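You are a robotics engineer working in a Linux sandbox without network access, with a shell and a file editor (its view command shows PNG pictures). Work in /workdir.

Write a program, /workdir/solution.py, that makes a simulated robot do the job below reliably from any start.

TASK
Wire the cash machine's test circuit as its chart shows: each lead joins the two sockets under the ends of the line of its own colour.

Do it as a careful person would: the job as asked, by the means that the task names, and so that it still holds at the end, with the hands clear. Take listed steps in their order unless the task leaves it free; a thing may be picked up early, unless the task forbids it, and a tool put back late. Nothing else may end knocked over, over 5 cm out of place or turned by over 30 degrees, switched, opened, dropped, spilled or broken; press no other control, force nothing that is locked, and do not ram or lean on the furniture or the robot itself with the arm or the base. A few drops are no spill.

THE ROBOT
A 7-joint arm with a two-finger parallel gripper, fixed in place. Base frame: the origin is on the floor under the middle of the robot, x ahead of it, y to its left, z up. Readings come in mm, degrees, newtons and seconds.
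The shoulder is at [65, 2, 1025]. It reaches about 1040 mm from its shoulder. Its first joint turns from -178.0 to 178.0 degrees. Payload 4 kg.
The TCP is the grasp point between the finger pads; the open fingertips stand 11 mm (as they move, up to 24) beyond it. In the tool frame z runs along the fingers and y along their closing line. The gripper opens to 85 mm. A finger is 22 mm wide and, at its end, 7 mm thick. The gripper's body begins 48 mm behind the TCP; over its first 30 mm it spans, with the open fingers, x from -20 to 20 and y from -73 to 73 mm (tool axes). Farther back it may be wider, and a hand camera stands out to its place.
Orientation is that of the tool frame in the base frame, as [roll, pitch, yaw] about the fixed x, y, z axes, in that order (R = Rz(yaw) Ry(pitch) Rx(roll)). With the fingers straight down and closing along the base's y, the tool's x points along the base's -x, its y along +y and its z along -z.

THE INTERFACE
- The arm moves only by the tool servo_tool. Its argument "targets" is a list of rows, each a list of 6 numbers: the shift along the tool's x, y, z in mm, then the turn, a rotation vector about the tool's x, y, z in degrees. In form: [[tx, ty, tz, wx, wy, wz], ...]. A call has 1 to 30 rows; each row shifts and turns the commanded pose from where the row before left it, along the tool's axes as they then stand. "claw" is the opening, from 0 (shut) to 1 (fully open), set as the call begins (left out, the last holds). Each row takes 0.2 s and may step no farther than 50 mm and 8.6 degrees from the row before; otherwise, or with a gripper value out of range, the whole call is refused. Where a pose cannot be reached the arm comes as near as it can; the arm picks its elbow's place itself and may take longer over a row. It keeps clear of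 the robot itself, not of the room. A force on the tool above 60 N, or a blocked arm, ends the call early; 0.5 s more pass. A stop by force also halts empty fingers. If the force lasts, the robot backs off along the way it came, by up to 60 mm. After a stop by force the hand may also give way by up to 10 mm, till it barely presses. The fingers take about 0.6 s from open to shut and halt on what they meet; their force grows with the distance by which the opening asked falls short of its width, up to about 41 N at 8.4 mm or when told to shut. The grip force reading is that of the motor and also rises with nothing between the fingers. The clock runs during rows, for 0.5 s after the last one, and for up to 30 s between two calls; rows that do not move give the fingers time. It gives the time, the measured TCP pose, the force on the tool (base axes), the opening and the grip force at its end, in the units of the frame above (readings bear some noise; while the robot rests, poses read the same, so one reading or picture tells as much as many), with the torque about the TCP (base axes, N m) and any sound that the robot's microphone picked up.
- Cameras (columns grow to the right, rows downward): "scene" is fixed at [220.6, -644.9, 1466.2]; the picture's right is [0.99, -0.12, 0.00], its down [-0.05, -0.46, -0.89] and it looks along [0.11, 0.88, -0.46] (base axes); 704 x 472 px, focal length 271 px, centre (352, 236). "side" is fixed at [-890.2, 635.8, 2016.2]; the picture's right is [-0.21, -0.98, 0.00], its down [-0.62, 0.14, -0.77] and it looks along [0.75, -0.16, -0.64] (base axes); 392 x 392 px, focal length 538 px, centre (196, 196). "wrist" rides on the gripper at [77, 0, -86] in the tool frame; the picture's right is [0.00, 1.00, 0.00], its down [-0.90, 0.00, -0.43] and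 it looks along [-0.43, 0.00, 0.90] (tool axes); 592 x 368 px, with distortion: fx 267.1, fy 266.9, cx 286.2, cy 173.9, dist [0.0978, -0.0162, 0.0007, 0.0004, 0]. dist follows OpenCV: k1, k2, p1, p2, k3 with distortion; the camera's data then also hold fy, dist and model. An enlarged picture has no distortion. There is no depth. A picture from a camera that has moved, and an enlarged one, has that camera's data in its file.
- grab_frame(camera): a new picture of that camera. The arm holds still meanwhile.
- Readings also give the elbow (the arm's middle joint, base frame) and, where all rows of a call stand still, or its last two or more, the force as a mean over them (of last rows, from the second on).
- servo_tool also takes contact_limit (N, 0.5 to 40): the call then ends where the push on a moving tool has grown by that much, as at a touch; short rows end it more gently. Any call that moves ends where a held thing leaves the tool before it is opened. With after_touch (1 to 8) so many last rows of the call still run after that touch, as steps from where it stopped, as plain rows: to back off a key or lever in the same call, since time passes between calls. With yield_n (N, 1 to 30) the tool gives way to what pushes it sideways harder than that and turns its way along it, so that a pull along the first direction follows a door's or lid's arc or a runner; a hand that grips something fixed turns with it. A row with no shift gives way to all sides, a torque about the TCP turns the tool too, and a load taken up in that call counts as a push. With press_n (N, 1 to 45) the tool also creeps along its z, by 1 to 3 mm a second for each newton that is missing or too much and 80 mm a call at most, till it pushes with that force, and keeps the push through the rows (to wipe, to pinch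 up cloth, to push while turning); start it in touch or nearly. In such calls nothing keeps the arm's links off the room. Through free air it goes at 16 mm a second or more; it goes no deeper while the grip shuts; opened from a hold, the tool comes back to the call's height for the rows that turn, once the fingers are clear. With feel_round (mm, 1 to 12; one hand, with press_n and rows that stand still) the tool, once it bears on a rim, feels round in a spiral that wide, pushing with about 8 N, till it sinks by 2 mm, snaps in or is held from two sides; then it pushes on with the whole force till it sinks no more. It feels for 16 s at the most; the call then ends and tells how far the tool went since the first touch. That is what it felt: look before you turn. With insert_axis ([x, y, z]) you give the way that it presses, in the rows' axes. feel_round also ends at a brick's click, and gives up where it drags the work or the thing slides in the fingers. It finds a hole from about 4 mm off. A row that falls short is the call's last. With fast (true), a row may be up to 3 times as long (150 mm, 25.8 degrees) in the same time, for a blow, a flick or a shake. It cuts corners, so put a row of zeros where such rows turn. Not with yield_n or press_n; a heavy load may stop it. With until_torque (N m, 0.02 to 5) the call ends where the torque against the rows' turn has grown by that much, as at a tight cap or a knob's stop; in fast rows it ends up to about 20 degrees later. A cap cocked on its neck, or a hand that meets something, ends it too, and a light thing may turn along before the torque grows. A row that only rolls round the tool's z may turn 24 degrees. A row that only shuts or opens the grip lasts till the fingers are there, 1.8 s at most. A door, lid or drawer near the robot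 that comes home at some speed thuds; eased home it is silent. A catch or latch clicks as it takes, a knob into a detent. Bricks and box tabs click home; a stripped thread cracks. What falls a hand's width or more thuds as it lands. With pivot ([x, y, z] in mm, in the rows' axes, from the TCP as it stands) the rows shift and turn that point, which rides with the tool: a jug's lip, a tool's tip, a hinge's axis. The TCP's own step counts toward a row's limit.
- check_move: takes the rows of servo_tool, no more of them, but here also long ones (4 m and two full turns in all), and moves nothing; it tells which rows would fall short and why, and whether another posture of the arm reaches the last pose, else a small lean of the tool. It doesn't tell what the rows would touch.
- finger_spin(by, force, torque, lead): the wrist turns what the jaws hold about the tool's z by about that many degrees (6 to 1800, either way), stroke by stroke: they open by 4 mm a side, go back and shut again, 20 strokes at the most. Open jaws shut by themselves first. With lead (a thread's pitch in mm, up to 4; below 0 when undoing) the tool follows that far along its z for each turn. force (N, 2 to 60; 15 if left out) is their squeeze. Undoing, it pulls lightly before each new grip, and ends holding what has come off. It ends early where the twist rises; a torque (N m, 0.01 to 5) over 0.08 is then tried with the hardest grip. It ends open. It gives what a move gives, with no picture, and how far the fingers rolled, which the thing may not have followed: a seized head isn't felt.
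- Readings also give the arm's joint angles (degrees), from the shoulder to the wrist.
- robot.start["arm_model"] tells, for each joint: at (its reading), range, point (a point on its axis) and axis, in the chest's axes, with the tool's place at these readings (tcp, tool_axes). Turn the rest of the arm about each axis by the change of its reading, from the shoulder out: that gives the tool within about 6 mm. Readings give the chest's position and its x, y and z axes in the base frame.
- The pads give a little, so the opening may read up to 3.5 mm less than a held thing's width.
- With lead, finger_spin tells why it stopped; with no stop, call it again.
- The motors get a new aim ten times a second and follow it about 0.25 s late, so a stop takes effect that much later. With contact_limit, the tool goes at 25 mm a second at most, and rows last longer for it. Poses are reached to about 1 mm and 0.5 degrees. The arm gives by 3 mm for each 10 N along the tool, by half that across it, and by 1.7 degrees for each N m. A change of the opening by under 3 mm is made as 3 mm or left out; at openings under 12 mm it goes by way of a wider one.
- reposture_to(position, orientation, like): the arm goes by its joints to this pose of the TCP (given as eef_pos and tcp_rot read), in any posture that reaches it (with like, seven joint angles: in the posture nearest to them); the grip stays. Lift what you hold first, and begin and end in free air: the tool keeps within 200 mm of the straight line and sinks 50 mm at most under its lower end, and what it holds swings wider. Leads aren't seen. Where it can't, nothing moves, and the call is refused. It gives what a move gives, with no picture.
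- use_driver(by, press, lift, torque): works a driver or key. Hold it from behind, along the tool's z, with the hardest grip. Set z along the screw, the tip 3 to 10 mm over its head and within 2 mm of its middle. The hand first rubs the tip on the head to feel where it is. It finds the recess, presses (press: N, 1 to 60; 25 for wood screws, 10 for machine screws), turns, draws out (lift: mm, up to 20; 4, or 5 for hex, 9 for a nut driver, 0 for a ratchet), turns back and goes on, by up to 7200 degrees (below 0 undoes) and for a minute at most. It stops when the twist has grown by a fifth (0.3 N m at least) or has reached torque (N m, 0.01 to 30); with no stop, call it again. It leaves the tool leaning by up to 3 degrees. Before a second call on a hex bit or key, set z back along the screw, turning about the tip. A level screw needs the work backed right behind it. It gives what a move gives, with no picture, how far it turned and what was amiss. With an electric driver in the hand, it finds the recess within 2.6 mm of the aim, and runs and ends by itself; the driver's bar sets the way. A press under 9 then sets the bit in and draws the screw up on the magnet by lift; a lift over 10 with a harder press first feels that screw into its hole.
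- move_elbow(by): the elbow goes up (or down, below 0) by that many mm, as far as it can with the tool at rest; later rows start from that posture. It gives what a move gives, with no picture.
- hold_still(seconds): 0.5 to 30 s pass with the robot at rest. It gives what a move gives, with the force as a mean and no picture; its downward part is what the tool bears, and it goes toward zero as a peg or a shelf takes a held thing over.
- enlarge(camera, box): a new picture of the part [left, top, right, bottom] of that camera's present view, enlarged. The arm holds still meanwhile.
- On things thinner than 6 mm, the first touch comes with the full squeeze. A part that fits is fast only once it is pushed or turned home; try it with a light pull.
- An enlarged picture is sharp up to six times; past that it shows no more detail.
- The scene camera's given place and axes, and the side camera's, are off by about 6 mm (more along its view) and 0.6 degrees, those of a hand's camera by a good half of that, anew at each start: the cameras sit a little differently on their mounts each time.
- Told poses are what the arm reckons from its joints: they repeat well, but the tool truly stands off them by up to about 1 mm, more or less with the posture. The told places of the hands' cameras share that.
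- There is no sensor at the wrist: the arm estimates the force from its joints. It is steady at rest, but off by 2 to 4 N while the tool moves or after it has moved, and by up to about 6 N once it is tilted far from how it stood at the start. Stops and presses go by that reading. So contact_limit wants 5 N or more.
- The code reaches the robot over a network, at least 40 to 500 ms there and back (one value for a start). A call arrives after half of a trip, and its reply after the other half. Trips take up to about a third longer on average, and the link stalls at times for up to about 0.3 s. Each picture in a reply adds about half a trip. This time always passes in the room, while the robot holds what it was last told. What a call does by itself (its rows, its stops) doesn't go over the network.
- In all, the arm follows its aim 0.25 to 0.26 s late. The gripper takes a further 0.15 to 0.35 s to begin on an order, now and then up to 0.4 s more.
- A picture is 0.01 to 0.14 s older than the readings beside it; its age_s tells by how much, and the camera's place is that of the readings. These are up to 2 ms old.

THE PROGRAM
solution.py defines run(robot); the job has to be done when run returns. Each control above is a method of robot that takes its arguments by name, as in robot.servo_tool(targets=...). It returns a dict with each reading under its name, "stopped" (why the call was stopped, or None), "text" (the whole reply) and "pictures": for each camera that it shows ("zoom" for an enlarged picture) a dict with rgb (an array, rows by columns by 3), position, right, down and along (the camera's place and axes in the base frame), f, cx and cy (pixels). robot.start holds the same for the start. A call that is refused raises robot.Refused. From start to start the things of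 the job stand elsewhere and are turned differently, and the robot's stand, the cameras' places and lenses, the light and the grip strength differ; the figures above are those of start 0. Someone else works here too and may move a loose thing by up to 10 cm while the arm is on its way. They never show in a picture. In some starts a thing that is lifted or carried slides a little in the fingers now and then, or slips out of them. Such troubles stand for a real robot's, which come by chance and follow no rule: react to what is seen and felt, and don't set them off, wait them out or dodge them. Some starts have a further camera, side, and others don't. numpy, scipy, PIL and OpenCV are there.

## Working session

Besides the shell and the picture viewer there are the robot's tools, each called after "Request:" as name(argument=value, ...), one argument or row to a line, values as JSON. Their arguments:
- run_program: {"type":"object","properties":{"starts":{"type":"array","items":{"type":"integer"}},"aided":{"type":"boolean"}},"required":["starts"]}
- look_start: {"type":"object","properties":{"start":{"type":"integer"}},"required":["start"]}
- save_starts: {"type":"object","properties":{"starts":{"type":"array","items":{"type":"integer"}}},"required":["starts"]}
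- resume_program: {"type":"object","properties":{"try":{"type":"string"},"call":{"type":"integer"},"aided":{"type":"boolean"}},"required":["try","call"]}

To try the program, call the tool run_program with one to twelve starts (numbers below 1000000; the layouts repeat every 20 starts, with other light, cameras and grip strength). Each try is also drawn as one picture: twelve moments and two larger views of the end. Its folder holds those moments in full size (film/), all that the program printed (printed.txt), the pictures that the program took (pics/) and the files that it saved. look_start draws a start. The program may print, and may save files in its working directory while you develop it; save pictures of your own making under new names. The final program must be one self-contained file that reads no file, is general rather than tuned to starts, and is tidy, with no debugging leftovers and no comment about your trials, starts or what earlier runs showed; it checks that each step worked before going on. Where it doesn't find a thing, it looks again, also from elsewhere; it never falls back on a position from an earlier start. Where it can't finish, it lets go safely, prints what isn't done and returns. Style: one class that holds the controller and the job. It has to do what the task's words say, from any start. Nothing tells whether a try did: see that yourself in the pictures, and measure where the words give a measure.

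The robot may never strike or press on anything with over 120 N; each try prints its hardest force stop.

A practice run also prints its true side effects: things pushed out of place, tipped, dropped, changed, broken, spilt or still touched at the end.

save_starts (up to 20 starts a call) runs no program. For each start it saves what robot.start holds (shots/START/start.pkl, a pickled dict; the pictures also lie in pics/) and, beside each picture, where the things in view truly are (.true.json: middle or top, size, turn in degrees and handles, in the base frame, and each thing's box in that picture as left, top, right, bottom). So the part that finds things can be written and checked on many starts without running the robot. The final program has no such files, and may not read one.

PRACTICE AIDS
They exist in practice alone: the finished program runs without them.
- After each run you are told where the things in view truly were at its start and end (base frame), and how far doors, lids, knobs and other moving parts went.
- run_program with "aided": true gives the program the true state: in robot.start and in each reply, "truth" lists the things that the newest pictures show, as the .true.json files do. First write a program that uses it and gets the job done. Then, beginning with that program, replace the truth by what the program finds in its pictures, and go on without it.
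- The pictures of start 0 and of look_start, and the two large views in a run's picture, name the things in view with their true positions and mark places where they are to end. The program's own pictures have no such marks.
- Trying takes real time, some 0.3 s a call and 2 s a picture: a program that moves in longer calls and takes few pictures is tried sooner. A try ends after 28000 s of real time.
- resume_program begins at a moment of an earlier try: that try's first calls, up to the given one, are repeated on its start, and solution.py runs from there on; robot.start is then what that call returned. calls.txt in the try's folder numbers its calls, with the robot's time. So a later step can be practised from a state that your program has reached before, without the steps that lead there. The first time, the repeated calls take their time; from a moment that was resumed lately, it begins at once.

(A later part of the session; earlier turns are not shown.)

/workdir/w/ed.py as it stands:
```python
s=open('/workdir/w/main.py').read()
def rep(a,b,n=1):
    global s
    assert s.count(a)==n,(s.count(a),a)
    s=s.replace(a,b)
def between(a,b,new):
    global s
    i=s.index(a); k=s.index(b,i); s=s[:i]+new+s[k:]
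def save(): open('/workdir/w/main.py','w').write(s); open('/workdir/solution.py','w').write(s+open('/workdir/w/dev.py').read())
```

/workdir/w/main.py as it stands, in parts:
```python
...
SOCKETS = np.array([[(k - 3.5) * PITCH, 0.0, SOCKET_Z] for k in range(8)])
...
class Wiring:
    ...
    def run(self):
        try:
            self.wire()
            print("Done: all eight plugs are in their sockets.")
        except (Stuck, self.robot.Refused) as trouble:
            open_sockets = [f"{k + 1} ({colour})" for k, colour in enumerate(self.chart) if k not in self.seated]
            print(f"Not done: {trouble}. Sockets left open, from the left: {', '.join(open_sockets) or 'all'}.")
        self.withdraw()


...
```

```bash
cd /workdir/runs && grep '^<' 022_start60/log.txt | cut -c1-170 | sed -n 1,75p
```

```text
< #15 fit_cameras  = 0.1
< #23 survey [] = {}
< #27 touch_board [] = 756.1
< #27 fit_cameras  = 0.1
< #47 fit_cameras  = 0.1
< #47 fit_cameras  = 0.1
< #56 survey [] = {[red1.26(206.2,-110.0,6)h100 red1.25(195.3,-63.9,6)h100] [yellow1.27(-133.0,-9.0,6)h-100 yellow1.22(-139.3,-56.7,6)h-100] [blue1.27(292.5,26.0,6)h70 bl
< #56 choose_lead  = yellow
< #61 pinch [[-218.9, -83.3, 2.0] -88 24.3] = None
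< #65 take_cable [yellow [-219.1, -81.8, 6.0] -80] = False
< #65 free [yellow yellow1.22(-139.3,-56.7,6)h-100] = False
< #73 survey [] = {[red1.26(206.6,-111.0,6)h100 red1.23(195.3,-64.0,6)h100] [yellow1.28(-132.9,-9.0,6)h-100 yellow1.22(-139.4,-56.9,6)h-100] [blue1.28(284.3,-24.0,6)h80 b
< #73 choose_lead  = yellow
< #79 pinch [[-234.2, -84.4, 2.0] 88 24.3] = None
< #83 take_cable [yellow [-234.1, -82.9, 6.0] 88] = False
< #83 free [yellow yellow1.22(-139.4,-56.9,6)h-100] = False
< #91 survey [] = {[red1.23(206.5,-110.2,6)h100 red1.23(195.1,-63.6,6)h100] [yellow1.25(-132.8,-9.0,6)h-100 yellow1.20(-139.1,-56.6,6)h-100] [blue1.28(283.6,-23.0,6)h80 b
< #91 choose_lead  = yellow
< #97 pinch [[-185.3, -61.9, 2.0] -44 24.3] = None
< #101 take_cable [yellow [-185.3, -61.9, 6.0] -52] = False
< #101 free [yellow yellow1.20(-139.1,-56.6,6)h-100] = False
< #109 survey [] = {[red1.24(195.4,-64.0,6)h100 red1.22(206.3,-110.7,6)h100] [yellow1.25(-133.0,-9.0,6)h-100 yellow1.20(-139.2,-56.9,6)h-100] [blue1.29(284.6,-24.0,6)h80 
< #109 choose_lead  = yellow
< #117 pinch [[-218.7, -83.6, 2.0] -80 24.3] = 1.9
< #117 take_cable [yellow [-219.0, -82.1, 6.0] -80] = True
< #117 open_place [yellow [-219.0, -82.1, 6.0] -80 89.0] = [[-220.0, -95.0, 6.0] -90]
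< #125 set_down [[-220.0, -95.0, 6.0] -90] = None
< #125 free [yellow yellow1.20(-139.2,-56.9,6)h-100] = True
< #132 survey [] = {[red1.24(195.1,-63.9,6)h100 red1.23(206.2,-110.4,6)h100] [yellow1.24(-140.6,-83.7,6)h-100 yellow1.23(-133.6,-12.5,6)h-90] [blue1.27(292.4,26.0,6)h70 b
< #132 choose_lead  = yellow
< #139 pinch [[-143.2, -83.3, 6.0] -102.0 24.3] = 12.2
< #139 take_plug [yellow1.34(-138.8,-84.2,6)h-102] = 25.0
< #145 in_hand [yellow 25.0] = hold(3.4 19.0 0)
< #150 push_home [4 hold(3.4 19.0 0)] = True
< #157 stands_out [4] = -0.6
< #157 check_socket [4] = True
< #157 plug_in [yellow 4 25.0] = True
< #165 survey [] = {[red1.23(207.3,-110.0,6)h100 red1.22(195.7,-63.5,6)h100] [yellow1.30(-93.8,-32.2,6)h30] [blue1.28(284.3,-23.0,6)h80 blue1.27(293.3,26.2,6)h70] [black1
< #165 choose_lead  = yellow
< #173 pinch [[-75.4, -66.5, 2.0] 30 24.3] = 2.3
< #173 take_cable [yellow [-74.9, -66.3, 6.0] 30] = True
< #173 open_place [yellow [-74.9, -66.3, 6.0] 30 39.0] = [[-90.0, -105.0, 6.0] 30]
< #181 set_down [[-90.0, -105.0, 6.0] 30] = None
< #181 free [yellow yellow1.30(-93.8,-32.2,6)h30] = True
< #188 survey [] = {[red1.25(206.5,-110.0,6)h100 red1.24(195.3,-63.8,6)h100] [yellow1.30(-108.7,-70.2,6)h30] [blue1.29(293.1,26.0,6)h70 blue1.27(283.8,-23.2,6)h80] [black
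< #188 choose_lead  = yellow
< #195 pinch [[-107.3, -74.0, 6.0] 32.0 24.3] = 12.2
< #195 take_plug [yellow1.38(-109.7,-70.2,6)h32] = 24.4
< #201 in_hand [yellow 24.4] = hold(2.7 18.4 0)
< #207 push_home [1 hold(2.7 18.4 0)] = True
< #214 stands_out [1] = -0.6
< #214 check_socket [1] = True
< #214 plug_in [yellow 1 24.4] = True
< #221 survey [] = {[red1.24(206.8,-110.0,6)h100 red1.24(195.8,-63.4,6)h100] [blue1.28(284.2,-23.0,6)h80 blue1.28(293.6,26.1,6)h70] [black1.14(-208.3,-60.5,6)h-120 black1
< #221 choose_lead  = black
< #228 pinch [[-238.3, -117.5, 6.0] -126.0 24.3] = 12.2
< #228 take_plug [black1.29(-234.6,-120.2,6)h-126] = 24.9
< #235 in_hand [black 24.9] = hold(3.2 18.9 0)
< #239 push_home [6 hold(3.2 18.9 0)] = True
< #246 stands_out [6] = -0.4
< #246 check_socket [6] = True
< #246 plug_in [black 6 24.9] = True
< #254 survey [] = {[red1.24(206.3,-110.6,6)h100 red1.22(194.9,-63.7,6)h100] [blue1.28(292.5,26.0,6)h70 blue1.26(283.4,-23.4,6)h80] [black1.10(-93.6,-97.3,6)h60]}
< #254 choose_lead  = black
< #261 pinch [[-90.8, -100.2, 6.0] 62.0 24.3] = 12.5
< #261 take_plug [black1.18(-94.8,-98.1,6)h62] = 27.3
< #267 in_hand [black 27.3] = hold(1.0 21.3 0)
< #271 push_home [3 hold(1.0 21.3 0)] = True
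< #278 stands_out [3] = -0.5
< #278 check_socket [3] = True
< #278 plug_in [black 3 27.3] = True
< #286 survey [] = {[red1.26(207.3,-110.0,6)h100 red1.22(195.6,-63.0,6)h100] [blue1.28(293.2,26.1,6)h70 blue1.27(284.0,-23.0,6)h80]}
< #286 choose_lead  = blue
< #294 pinch [[286.2, -24.4, 6.0] 80.0 24.3] = 12.5
< #294 take_plug [blue1.28(281.7,-23.6,6)h80] = 27.2
```

```bash
cd /workdir/runs && grep -E '^    #(5[7-9]|6[0-2]|7[7-9]|80|9[5-8]|11[2-7]) ' 022_start60/log.txt | cut -c1-330; grep -c 'pinch .*= None' 02[012]_start*/log.txt | tr '\n' ' '
```

```text
    #57 servo_ {'claw': 0.2} t102 p[-218.1, -81.7, 239.5] aim[-219.1, -81.8, 239.7] h0 F[-0.6, 2.1, -0.6] w17.1 j[64, -76] 
    #58 servo_ {'claw': 0.2} t104 p[-219.7, -82.3, 96.2] aim[-219.1, -81.8, 96.0] h-80 F[-0.1, 1.3, 0.1] w17.1 j[57, -69] 
    #60 servo_  t106 p[-218.7, -83.9, 64.2] aim[-218.9, -83.3, 64.3] h-80 F[0.6, 2.3, -0.4] w17.1 j[57, -74] 
    #61 servo_ {'contact_limit': 6} t109 p[-218.5, -82.7, 33.6] aim[-218.9, -83.3, 24.3] h-88 F[0.6, 1.6, 0.3] w17.1 j[56, -72] stopped in row 10: the force on the tool changed by as much as was asked; the commanded pose now lies on the row's line, as far along as the tool got
    #62 servo_ {'claw': 0.24705882352941178} t110 p[-219.0, -84.0, 33.8] aim[-218.5, -82.7, 33.6] h-88 F[0.4, 1.6, 0.2] w21.3 j[56, -72] 
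    #77 servo_  t138 p[-234.6, -85.7, 63.7] aim[-234.2, -84.4, 64.3] h88 F[-0.1, 1.6, 1.6] w17.1 j[25, 80] 
    #78 servo_  t139 p[-234.2, -84.4, 64.7] aim[-234.2, -84.4, 64.3] h88 F[-0.2, 1.1, 1.0] w17.1 j[25, 80] 
    #79 servo_ {'contact_limit': 6} t142 p[-234.2, -83.4, 33.5] aim[-234.2, -84.4, 24.3] h88 F[-0.5, 0.2, 0.3] w17.1 j[24, 81] stopped in row 10: the force on the tool changed by as much as was asked; the commanded pose now lies on the row's line, as far along as the tool got
    #80 servo_ {'claw': 0.24705882352941178} t144 p[-234.6, -84.7, 34.1] aim[-234.2, -83.4, 33.5] h88 F[-0.1, 1.5, 1.3] w21.3 j[24, 81] 
    #95 servo_  t170 p[-184.3, -62.8, 63.1] aim[-185.3, -61.9, 64.3] h-52 F[1.4, 0.8, 0.4] w17.1 j[36, -38] 
    #96 servo_  t171 p[-185.8, -61.8, 65.3] aim[-185.3, -61.9, 64.3] h-44 F[0.8, 0.7, 0.1] w17.1 j[36, -39] 
    #97 servo_ {'contact_limit': 6} t174 p[-185.4, -61.6, 36.5] aim[-185.3, -61.9, 24.3] h-44 F[0.3, 0.6, 1.4] w17.1 j[35, -37] stopped in row 9: the force on the tool changed by as much as was asked; the commanded pose now lies on the row's line, as far along as the tool got
    #98 servo_ {'claw': 0.24705882352941178} t175 p[-185.5, -61.6, 36.4] aim[-185.4, -61.6, 36.5] h-44 F[0.0, 1.0, 1.0] w21.3 j[35, -37] 
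    #113 servo_  t199 p[-218.2, -82.9, 62.6] aim[-218.7, -83.6, 64.3] h-80 F[-1.3, 1.0, 1.0] w16.7 j[45, -73] 
    #114 servo_  t200 p[-219.6, -83.7, 64.7] aim[-218.7, -83.6, 64.3] h-80 F[0.1, 1.3, -0.6] w16.7 j[45, -73] 
    #115 servo_ {'contact_limit': 6} t203 p[-218.9, -83.3, 24.4] aim[-218.7, -83.6, 24.3] h-80 F[-0.8, 0.9, 1.4] w16.7 j[43, -70] 
    #116 servo_ {'claw': 0.0} t204 p[-219.0, -83.3, 24.7] aim[-218.7, -83.6, 24.3] h-80 F[-0.6, 0.7, 1.3] w1.9 j[43, -70] 
    #117 servo_  t205 p[-219.0, -83.3, 24.6] aim[-218.7, -83.6, 24.3] h-80 F[-0.7, 0.7, 1.6] w1.9 j[43, -70] 
020_start29/log.txt:1 020_start31/log.txt:1 020_start33/log.txt:0 020_start39/log.txt:0 020_start42/log.txt:0 020_start47/log.txt:0 021_start41/log.txt:0 021_start45/log.txt:0 021_start46/log.txt:0 021_start48/log.txt:0 021_start52/log.txt:0 021_start56/log.txt:0 021_start57/log.txt:0 021_start58/log.txt:1 022_start60/log.txt:4 022_start62/log.txt:0 022_start63/log.txt:1 022_start64/log.txt:0 022_start67/log.txt:2 022_start69/log.txt:1 022_start70/log.txt:0 022_start71/log.txt:1 022_start73/log.txt:0 022_start74/log.txt:0 022_start75/log.txt:0 022_start79/log.txt:0 
```

```bash
cd /workdir/runs && for f in 02[012]_start*/log.txt; do grep -B1 'pinch .*= None' $f | grep '^    #' | cut -c1-135 | sed "s|^|${f%%/*} |"; done; ls 022_start60/pics | sed -n 14,32p; cat ../w/c3.py
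```

```text
020_start29     #288 servo_ {'contact_limit': 6} t491 p[164.2, -85.6, 36.8] aim[163.0, -86.9, 24.3] h90 F[-1.4, 0.3, 3.0] w16.9 j[23, 135] stopped 
020_start31     #291 servo_ {'contact_limit': 6} t505 p[166.8, -71.9, 31.7] aim[166.9, -71.8, 24.3] h72 F[-0.6, -1.1, -0.9] w17.2 j[26, 113] stoppe
021_start58     #193 servo_ {'contact_limit': 6} t304 p[108.9, -91.4, 37.2] aim[108.6, -93.3, 24.3] h56 F[-0.6, 1.3, 2.7] w16.8 j[25, 101] stopped 
022_start60     #61 servo_ {'contact_limit': 6} t109 p[-218.5, -82.7, 33.6] aim[-218.9, -83.3, 24.3] h-88 F[0.6, 1.6, 0.3] w17.1 j[56, -72] stopped
022_start60     #79 servo_ {'contact_limit': 6} t142 p[-234.2, -83.4, 33.5] aim[-234.2, -84.4, 24.3] h88 F[-0.5, 0.2, 0.3] w17.1 j[24, 81] stopped 
022_start60     #97 servo_ {'contact_limit': 6} t174 p[-185.4, -61.6, 36.5] aim[-185.3, -61.9, 24.3] h-44 F[0.3, 0.6, 1.4] w17.1 j[35, -37] stopped
022_start60     #417 servo_ {'contact_limit': 6} t745 p[83.0, -132.8, 29.8] aim[83.2, -133.4, 24.3] h-90 F[0.8, 0.5, 3.6] w17.1 j[38, -41] stopped 
022_start63     #335 servo_ {'contact_limit': 6} t519 p[173.7, -60.8, 45.4] aim[173.7, -61.4, 24.3] h90 F[-1.5, -0.1, 3.2] w17.6 j[23, 132] stopped
022_start67     #255 servo_ {'contact_limit': 6} t447 p[272.5, -84.6, 34.5] aim[271.1, -85.2, 24.3] h2 F[-1.0, -0.6, -0.4] w17.2 j[28, 54] stopped 
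022_start67     #277 servo_ {'contact_limit': 6} t483 p[271.6, -86.4, 31.9] aim[271.0, -86.0, 24.3] h-56 F[-0.1, -0.8, 3.1] w16.5 j[41, 2] stopped 
022_start69     #310 servo_ {'contact_limit': 6} t507 p[164.1, -83.3, 37.5] aim[165.1, -85.7, 24.3] h94 F[-0.1, 1.3, 4.4] w16.6 j[25, 140] stopped 
022_start71     #322 servo_ {'contact_limit': 6} t585 p[115.3, -92.5, 30.9] aim[116.1, -93.6, 24.3] h-84 F[-0.4, -1.3, 2.6] w16.7 j[43, -32] stoppe
015_zoom.png
019_zoom.json
019_zoom.png
022_zoom.json
022_zoom.png
026_zoom.json
026_zoom.png
029_zoom.json
029_zoom.png
039_zoom.json
039_zoom.png
044_zoom.json
044_zoom.png
049_zoom.json
049_zoom.png
053_zoom.json
053_zoom.png
058_zoom.json
058_zoom.png
# raw pics by call number: c3.py run:n:n ...
import sys,cv2,numpy as np,glob
from v import tile
ims=[]
for a in sys.argv[1:]:
    run,*ns=a.split(':')
    calls=[l for l in open(f'/workdir/runs/{run}/calls.txt')]
    E=[int(l.split()[0].strip('.:')) for l in calls if 'enlarge' in l]
    P=sorted(p for p in glob.glob(f'/workdir/runs/{run}/pics/*zoom*.png'))
    for n in ns:
        im=cv2.imread(P[E.index(int(n))])[::-1,::-1,::-1]; im=cv2.resize(im,(518,322),interpolation=cv2.INTER_AREA); cv2.putText(im,'%s #%s'%(run[4:],n),(5,18),0,.55,(0,255,0),2); ims.append(im)
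tile(ims,3)
```

```bash
cd /workdir/w && python3 c3.py 022_start60:59:76:94:112 2>&1 | tail -3; grep -n enlarge ../runs/022_start60/calls.txt | sed -n 13,32p | cut -c1-60 | tr '\n' ';'
```

```text
47:47 81.0 s enlarge;50:50 86.2 s enlarge;52:52 89.7 s enlarge;54:54 93.3 s enlarge;56:56 96.0 s enlarge;59:59 104.6 s enlarge;68:68 120.1 s enlarge;70:70 122.8 s enlarge;73:73 128.4 s enlarge;76:76 137.2 s enlarge;86:86 154.3 s enlarge;88:88 157.1 s enlarge;91:91 161.4 s enlarge;94:94 168.7 s enlarge;104:104 182.8 s enlarge;106:106 186.3 s enlarge;109:109 190.1 s enlarge;112:112 197.4 s enlarge;128:128 225.7 s enlarge;130:130 228.6 s enlarge;
```

View /workdir/w/m.png

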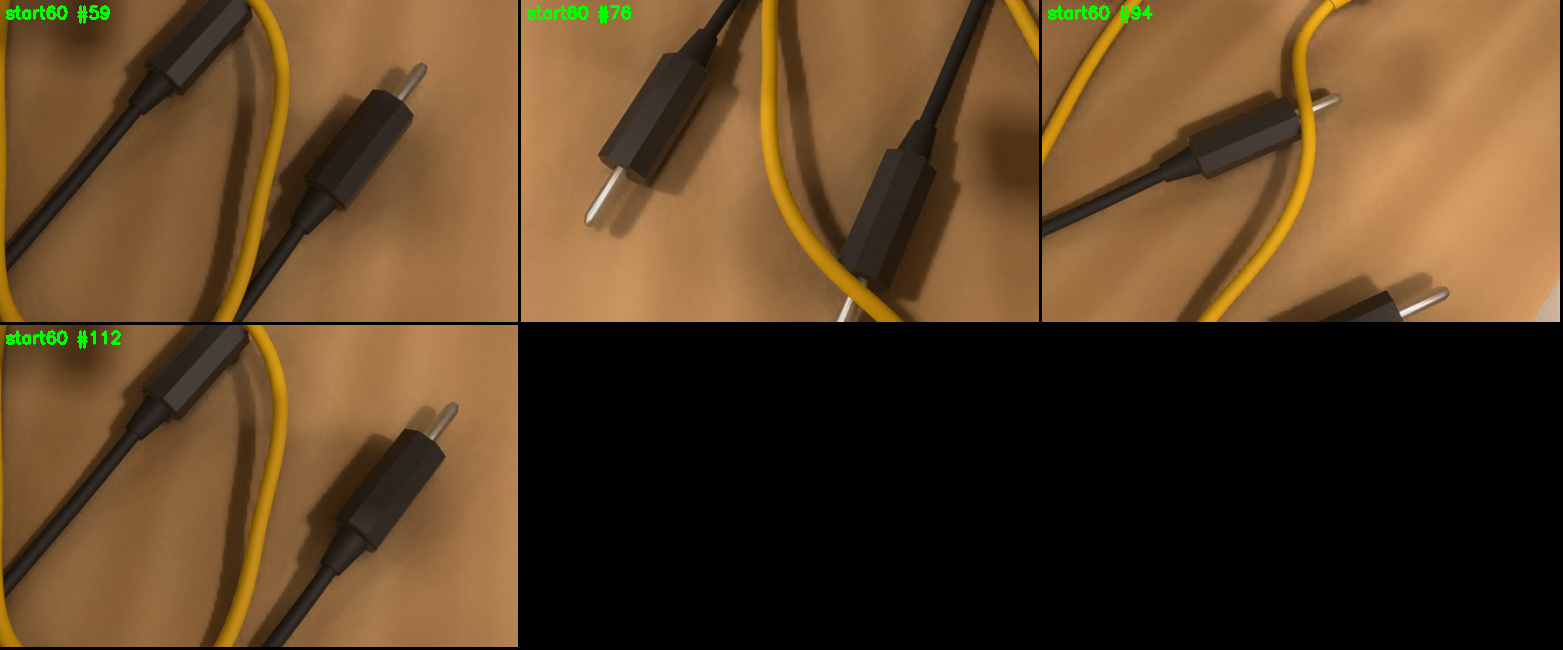

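```bash
cd /workdir/w && cp main.py main_v4.py && python3 - <<'E'
from ed import *
rep('''            open_sockets = [f"{k + 1} ({colour})" for k, colour in enumerate(self.chart) if k not in self.seated]
            print(f"Not done: {trouble}. Sockets left open, from the left: {', '.join(open_sockets) or 'all'}.")
''','''            open_sockets = [k + 1 for k in range(len(SOCKETS)) if k not in self.seated]
            print(f"Not done: {trouble}. Sockets left open, counted from the left: {open_sockets}.")
''')
save()
E
cp main.py ../solution.py && cd .. && python3 -c "import solution; print(solution.run)" && tail -22 solution.py && grep -n -i 'open(\|pickle\|truth\|start [0-9]' solution.py; rm -rf __pycache__; md5sum solution.py
```

```text
<function run at 0x7f540138d260>
    def withdraw(self):
        """Put down whatever is held and take the open hand clear."""
        if self.wood is None:
            return
        if 1 < self.reading["gripper_width"] < NARROW - 3:
            self.lean = 0.0
            self.go(self.place() + min(LANE_Y - self.place()[1], 0) * EY, self.heading, step=5, contact_limit=30)
            self.set_down(self.place(), self.heading)
        self.fly(np.array([0, -90, SURVEY_Z]), 0, opening=85)

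    def run(self):
        try:
            self.wire()
            print("Done: all eight plugs are in their sockets.")
        except (Stuck, self.robot.Refused) as trouble:
            open_sockets = [k + 1 for k in range(len(SOCKETS)) if k not in self.seated]
            print(f"Not done: {trouble}. Sockets left open, counted from the left: {open_sockets}.")
        self.withdraw()


def run(robot):
    Wiring(robot).run()
d95cc9d1daac79f729bee4a7e5205b70  solution.py
```

Request:
run_program(
  starts=[100,101,102,103,104,105,106,107,108,109],
)

```text
start 100: the program ran to its end; ended at 800 s after 536 calls; force stops 0; side effects: none; picture: runs/023_start100/film.png
truly, at the start (base frame, mm): red lead middle [611.0, 125.0, 758.0]; red plug middle [514.0, 155.0, 762.0], turned 59.0 degrees; red plug middle [539.0, 196.0, 762.0], turned 59.0 degrees; yellow lead middle [257.0, 506.0, 762.0]; yellow plug middle [312.0, 434.0, 762.0], turned 37.0 degrees; yellow plug middle [351.0, 463.0, 762.0], turned 37.0 degrees; black lead middle [206.0, 566.0, 758.0]; black plug middle [214.0, 465.0, 762.0], turned 18.0 degrees; black plug middle [260.0, 479.0, 762.0], turned 18.0 degrees; blue lead middle [702.0, 93.0, 759.0]; blue plug middle [631.0, 164.0, 763.0], turned 31.0 degrees; blue plug middle [673.0, 193.0, 762.0], turned 26.0 degrees
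truly, at the end (base frame, mm): red lead middle [288.0, 388.0, 768.0]; red plug middle [322.0, 489.0, 786.0], turned -43.0 degrees; red plug middle [390.0, 421.0, 786.0], turned -41.0 degrees; yellow lead middle [359.0, 331.0, 772.0]; yellow plug middle [458.0, 353.0, 786.0], turned 138.0 degrees; yellow plug middle [356.0, 455.0, 786.0], turned 138.0 degrees; black lead middle [409.0, 272.0, 769.0]; black plug middle [526.0, 285.0, 786.0], turned 138.0 degrees; black plug middle [424.0, 387.0, 786.0], turned 137.0 degrees; blue lead middle [457.0, 219.0, 769.0]; blue plug middle [492.0, 319.0, 786.0], turned -42.0 degrees; blue plug middle [560.0, 251.0, 786.0], turned -37.0 degrees
Done: all eight plugs are in their sockets.

start 101: the program ran to its end; ended at 678 s after 467 calls; force stops 0; side effects: none; picture: runs/023_start101/film.png
truly, at the start (base frame, mm): red lead middle [530.0, 45.0, 758.0]; red plug middle [480.0, 134.0, 762.0], turned 15.0 degrees; red plug middle [527.0, 147.0, 762.0], turned 15.0 degrees; yellow lead middle [174.0, 486.0, 758.0]; yellow plug middle [208.0, 390.0, 762.0], turned 33.0 degrees; yellow plug middle [248.0, 416.0, 762.0], turned 33.0 degrees; black lead middle [194.0, 558.0, 758.0]; black plug middle [255.0, 477.0, 762.0], turned 50.0 degrees; black plug middle [285.0, 513.0, 762.0], turned 50.0 degrees; blue lead middle [684.0, 24.0, 758.0]; blue plug middle [624.0, 106.0, 762.0], turned 22.0 degrees; blue plug middle [668.0, 124.0, 762.0], turned 22.0 degrees
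truly, at the end (base frame, mm): red lead middle [289.0, 316.0, 768.0]; red plug middle [322.0, 418.0, 786.0], turned -43.0 degrees; red plug middle [390.0, 350.0, 786.0], turned -36.0 degrees; yellow lead middle [343.0, 268.0, 767.0]; yellow plug middle [458.0, 282.0, 786.0], turned 138.0 degrees; yellow plug middle [356.0, 384.0, 786.0], turned 137.0 degrees; black lead middle [409.0, 202.0, 769.0]; black plug middle [526.0, 214.0, 786.0], turned 138.0 degrees; black plug middle [424.0, 316.0, 786.0], turned 137.0 degrees; blue lead middle [459.0, 146.0, 768.0]; blue plug middle [492.0, 248.0, 786.0], turned -42.0 degrees; blue plug middle [560.0, 180.0, 786.0], turned -41.0 degrees
Done: all eight plugs are in their sockets.

start 102: the program ran to its end; ended at 796 s after 517 calls; force stops 0; side effects: none; picture: runs/023_start102/film.png
truly, at the start (base frame, mm): red lead middle [633.0, 231.0, 758.0]; red plug middle [560.0, 303.0, 762.0], turned 32.0 degrees; red plug middle [601.0, 327.0, 762.0], turned 31.0 degrees; yellow lead middle [294.0, 561.0, 759.0]; yellow plug middle [375.0, 496.0, 762.0], turned 72.0 degrees; yellow plug middle [390.0, 541.0, 762.0], turned 72.0 degrees; black lead middle [222.0, 613.0, 758.0]; black plug middle [277.0, 527.0, 762.0], turned 46.0 degrees; black plug middle [311.0, 562.0, 762.0], turned 46.0 degrees; blue lead middle [655.0, 143.0, 759.0]; blue plug middle [596.0, 226.0, 762.0], turned 22.0 degrees; blue plug middle [642.0, 243.0, 762.0], turned 19.0 degrees
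truly, at the end (base frame, mm): red lead middle [363.0, 454.0, 769.0]; red plug middle [393.0, 560.0, 786.0], turned -44.0 degrees; red plug middle [461.0, 492.0, 786.0], turned -36.0 degrees; yellow lead middle [410.0, 413.0, 768.0]; yellow plug middle [528.0, 424.0, 786.0], turned 138.0 degrees; yellow plug middle [427.0, 526.0, 786.0], turned 138.0 degrees; black lead middle [481.0, 344.0, 770.0]; black plug middle [596.0, 356.0, 786.0], turned 138.0 degrees; black plug middle [495.0, 458.0, 786.0], turned 137.0 degrees; blue lead middle [515.0, 318.0, 796.0]; blue plug middle [562.0, 390.0, 786.0], turned -44.0 degrees; blue plug middle [630.0, 322.0, 786.0], turned -38.0 degrees
Done: all eight plugs are in their sockets.

start 103: the program ran to its end; ended at 887 s after 511 calls; force stops 0; side effects: none; picture: runs/023_start103/film.png
truly, at the start (base frame, mm): red lead middle [588.0, 129.0, 758.0]; red plug middle [497.0, 175.0, 762.0], turned 50.0 degrees; red plug middle [528.0, 211.0, 762.0], turned 50.0 degrees; yellow lead middle [218.0, 455.0, 758.0]; yellow plug middle [281.0, 376.0, 762.0], turned 52.0 degrees; yellow plug middle [311.0, 414.0, 762.0], turned 52.0 degrees; black lead middle [162.0, 521.0, 760.0]; black plug middle [229.0, 444.0, 762.0], turned 54.0 degrees; black plug middle [257.0, 483.0, 762.0], turned 54.0 degrees; blue lead middle [686.0, 94.0, 759.0]; blue plug middle [594.0, 138.0, 763.0], turned 47.0 degrees; blue plug middle [625.0, 175.0, 762.0], turned 50.0 degrees
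truly, at the end (base frame, mm): red lead middle [254.0, 351.0, 768.0]; red plug middle [287.0, 453.0, 786.0], turned -43.0 degrees; red plug middle [355.0, 386.0, 786.0], turned 130.0 degrees; yellow lead middle [307.0, 304.0, 770.0]; yellow plug middle [422.0, 318.0, 786.0], turned 137.0 degrees; yellow plug middle [321.0, 420.0, 786.0], turned 136.0 degrees; black lead middle [372.0, 240.0, 768.0]; black plug middle [490.0, 250.0, 786.0], turned 137.0 degrees; black plug middle [389.0, 352.0, 786.0], turned 136.0 degrees; blue lead middle [423.0, 206.0, 773.0]; blue plug middle [456.0, 284.0, 786.0], turned -44.0 degrees; blue plug middle [524.0, 216.0, 786.0], turned -43.0 degrees
Done: all eight plugs are in their sockets.

start 104: the program ran to its end; ended at 859 s after 469 calls; force stops 0; side effects: none; picture: runs/023_start104/film.png
truly, at the start (base frame, mm): red lead middle [654.0, 77.0, 759.0]; red plug middle [560.0, 116.0, 762.0], turned 54.0 degrees; red plug middle [588.0, 156.0, 762.0], turned 54.0 degrees; yellow lead middle [250.0, 507.0, 758.0]; yellow plug middle [279.0, 424.0, 762.0], turned 13.0 degrees; yellow plug middle [326.0, 435.0, 762.0], turned 13.0 degrees; black lead middle [212.0, 597.0, 758.0]; black plug middle [277.0, 519.0, 762.0], turned 53.0 degrees; black plug middle [306.0, 557.0, 762.0], turned 53.0 degrees; blue lead middle [714.0, 44.0, 759.0]; blue plug middle [664.0, 133.0, 763.0], turned 12.0 degrees; blue plug middle [710.0, 146.0, 762.0], turned 16.0 degrees
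truly, at the end (base frame, mm): red lead middle [327.0, 349.0, 768.0]; red plug middle [357.0, 453.0, 786.0], turned -43.0 degrees; red plug middle [425.0, 385.0, 786.0], turned -41.0 degrees; yellow lead middle [390.0, 296.0, 769.0]; yellow plug middle [493.0, 318.0, 786.0], turned 137.0 degrees; yellow plug middle [391.0, 419.0, 786.0], turned 137.0 degrees; black lead middle [445.0, 236.0, 769.0]; black plug middle [561.0, 250.0, 786.0], turned 138.0 degrees; black plug middle [459.0, 352.0, 786.0], turned 136.0 degrees; blue lead middle [494.0, 182.0, 768.0]; blue plug middle [527.0, 284.0, 786.0], turned -42.0 degrees; blue plug middle [595.0, 216.0, 786.0], turned -40.0 degrees
Done: all eight plugs are in their sockets.

start 105: the program ran to its end; ended at 854 s after 470 calls; force stops 0; side effects: none; picture: runs/023_start105/film.png
truly, at the start (base frame, mm): red lead middle [499.0, 91.0, 758.0]; red plug middle [437.0, 172.0, 762.0], turned 23.0 degrees; red plug middle [482.0, 191.0, 762.0], turned 23.0 degrees; yellow lead middle [199.0, 429.0, 758.0]; yellow plug middle [254.0, 343.0, 762.0], turned 46.0 degrees; yellow plug middle [287.0, 378.0, 762.0], turned 46.0 degrees; black lead middle [153.0, 563.0, 758.0]; black plug middle [214.0, 481.0, 762.0], turned 50.0 degrees; black plug middle [245.0, 518.0, 762.0], turned 50.0 degrees; blue lead middle [612.0, 59.0, 758.0]; blue plug middle [567.0, 150.0, 762.0], turned 13.0 degrees; blue plug middle [614.0, 160.0, 762.0], turned 13.0 degrees
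truly, at the end (base frame, mm): red lead middle [254.0, 351.0, 768.0]; red plug middle [287.0, 453.0, 786.0], turned -42.0 degrees; red plug middle [355.0, 386.0, 786.0], turned -41.0 degrees; yellow lead middle [308.0, 304.0, 768.0]; yellow plug middle [422.0, 318.0, 786.0], turned 137.0 degrees; yellow plug middle [321.0, 420.0, 786.0], turned 137.0 degrees; black lead middle [373.0, 237.0, 769.0]; black plug middle [490.0, 250.0, 786.0], turned 136.0 degrees; black plug middle [389.0, 352.0, 786.0], turned 137.0 degrees; blue lead middle [423.0, 182.0, 768.0]; blue plug middle [456.0, 284.0, 786.0], turned -44.0 degrees; blue plug middle [524.0, 216.0, 786.0], turned -41.0 degrees
Done: all eight plugs are in their sockets.

start 106: the program ran to its end; ended at 688 s after 468 calls; force stops 0; side effects: none; picture: runs/023_start106/film.png
truly, at the start (base frame, mm): red lead middle [712.0, 39.0, 758.0]; red plug middle [621.0, 85.0, 762.0], turned 51.0 degrees; red plug middle [651.0, 122.0, 762.0], turned 51.0 degrees; yellow lead middle [343.0, 414.0, 758.0]; yellow plug middle [363.0, 314.0, 762.0], turned 26.0 degrees; yellow plug middle [407.0, 335.0, 762.0], turned 26.0 degrees; black lead middle [251.0, 443.0, 759.0]; black plug middle [321.0, 369.0, 762.0], turned 57.0 degrees; black plug middle [347.0, 409.0, 763.0], turned 54.0 degrees; blue lead middle [852.0, 20.0, 758.0]; blue plug middle [754.0, 48.0, 762.0], turned 61.0 degrees; blue plug middle [778.0, 89.0, 762.0], turned 61.0 degrees
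truly, at the end (base frame, mm): red lead middle [395.0, 280.0, 769.0]; red plug middle [428.0, 383.0, 786.0], turned -43.0 degrees; red plug middle [496.0, 315.0, 786.0], turned -43.0 degrees; yellow lead middle [448.0, 233.0, 770.0]; yellow plug middle [564.0, 247.0, 786.0], turned 138.0 degrees; yellow plug middle [462.0, 349.0, 786.0], turned 137.0 degrees; black lead middle [515.0, 166.0, 768.0]; black plug middle [632.0, 179.0, 786.0], turned 136.0 degrees; black plug middle [530.0, 281.0, 786.0], turned 136.0 degrees; blue lead middle [565.0, 111.0, 769.0]; blue plug middle [598.0, 213.0, 786.0], turned -43.0 degrees; blue plug middle [666.0, 145.0, 786.0], turned -42.0 degrees
Done: all eight plugs are in their sockets.

start 107: the program ran to its end; ended at 816 s after 514 calls; force stops 0; side effects: none; picture: runs/023_start107/film.png
truly, at the start (base frame, mm): red lead middle [697.0, 128.0, 758.0]; red plug middle [614.0, 187.0, 762.0], turned 41.0 degrees; red plug middle [650.0, 219.0, 762.0], turned 41.0 degrees; yellow lead middle [337.0, 487.0, 758.0]; yellow plug middle [395.0, 403.0, 762.0], turned 48.0 degrees; yellow plug middle [427.0, 439.0, 762.0], turned 49.0 degrees; black lead middle [256.0, 510.0, 760.0]; black plug middle [353.0, 472.0, 763.0], turned 77.0 degrees; black plug middle [356.0, 520.0, 763.0], turned 75.0 degrees; blue lead middle [758.0, 47.0, 759.0]; blue plug middle [674.0, 105.0, 762.0], turned 42.0 degrees; blue plug middle [710.0, 135.0, 763.0], turned 38.0 degrees
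truly, at the end (base frame, mm): red lead middle [396.0, 351.0, 768.0]; red plug middle [428.0, 453.0, 786.0], turned -43.0 degrees; red plug middle [496.0, 386.0, 786.0], turned 125.0 degrees; yellow lead middle [448.0, 303.0, 770.0]; yellow plug middle [564.0, 318.0, 786.0], turned 138.0 degrees; yellow plug middle [462.0, 419.0, 786.0], turned 137.0 degrees; black lead middle [515.0, 237.0, 768.0]; black plug middle [632.0, 250.0, 786.0], turned 138.0 degrees; black plug middle [530.0, 351.0, 786.0], turned 138.0 degrees; blue lead middle [561.0, 187.0, 770.0]; blue plug middle [598.0, 284.0, 786.0], turned -43.0 degrees; blue plug middle [666.0, 216.0, 786.0], turned -36.0 degrees
Done: all eight plugs are in their sockets.

start 108: the program ran to its end; ended at 714 s after 470 calls; force stops 0; side effects: none; picture: runs/023_start108/film.png
truly, at the start (base frame, mm): red lead middle [608.0, 135.0, 758.0]; red plug middle [525.0, 177.0, 762.0], turned 63.0 degrees; red plug middle [546.0, 220.0, 762.0], turned 63.0 degrees; yellow lead middle [193.0, 555.0, 758.0]; yellow plug middle [217.0, 456.0, 762.0], turned 27.0 degrees; yellow plug middle [260.0, 478.0, 762.0], turned 27.0 degrees; black lead middle [267.0, 519.0, 760.0]; black plug middle [310.0, 425.0, 762.0], turned 45.0 degrees; black plug middle [344.0, 458.0, 762.0], turned 45.0 degrees; blue lead middle [756.0, 77.0, 758.0]; blue plug middle [663.0, 119.0, 762.0], turned 52.0 degrees; blue plug middle [693.0, 157.0, 762.0], turned 52.0 degrees
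truly, at the end (base frame, mm): red lead middle [317.0, 361.0, 768.0]; red plug middle [357.0, 454.0, 786.0], turned -43.0 degrees; red plug middle [425.0, 386.0, 786.0], turned -35.0 degrees; yellow lead middle [382.0, 302.0, 768.0]; yellow plug middle [493.0, 318.0, 786.0], turned 137.0 degrees; yellow plug middle [391.0, 420.0, 786.0], turned 138.0 degrees; black lead middle [441.0, 241.0, 769.0]; black plug middle [561.0, 250.0, 786.0], turned 138.0 degrees; black plug middle [459.0, 352.0, 786.0], turned 138.0 degrees; blue lead middle [494.0, 182.0, 768.0]; blue plug middle [527.0, 284.0, 786.0], turned -42.0 degrees; blue plug middle [595.0, 216.0, 786.0], turned -41.0 degrees
Done: all eight plugs are in their sockets.

start 109: the program ran to its end; ended at 887 s after 542 calls; force stops 0; side effects: none; picture: runs/023_start109/film.png
truly, at the start (base frame, mm): red lead middle [631.0, 131.0, 758.0]; red plug middle [540.0, 170.0, 762.0], turned 52.0 degrees; red plug middle [566.0, 211.0, 762.0], turned 51.0 degrees; yellow lead middle [273.0, 516.0, 758.0]; yellow plug middle [286.0, 414.0, 762.0], turned 20.0 degrees; yellow plug middle [330.0, 433.0, 762.0], turned 21.0 degrees; black lead middle [213.0, 566.0, 760.0]; black plug middle [282.0, 489.0, 763.0], turned 54.0 degrees; black plug middle [311.0, 535.0, 762.0], turned 56.0 degrees; blue lead middle [667.0, 51.0, 760.0]; blue plug middle [572.0, 103.0, 762.0], turned 51.0 degrees; blue plug middle [620.0, 137.0, 762.0], turned 45.0 degrees
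truly, at the end (base frame, mm): red lead middle [326.0, 350.0, 769.0]; red plug middle [357.0, 453.0, 786.0], turned -42.0 degrees; red plug middle [425.0, 386.0, 786.0], turned -42.0 degrees; yellow lead middle [377.0, 304.0, 770.0]; yellow plug middle [493.0, 318.0, 786.0], turned 139.0 degrees; yellow plug middle [391.0, 420.0, 786.0], turned 136.0 degrees; black lead middle [444.0, 237.0, 769.0]; black plug middle [561.0, 250.0, 786.0], turned 152.0 degrees; black plug middle [459.0, 352.0, 786.0], turned 138.0 degrees; blue lead middle [489.0, 188.0, 769.0]; blue plug middle [527.0, 284.0, 786.0], turned -43.0 degrees; blue plug middle [595.0, 216.0, 786.0], turned -39.0 degrees
Done: all eight plugs are in their sockets.
```

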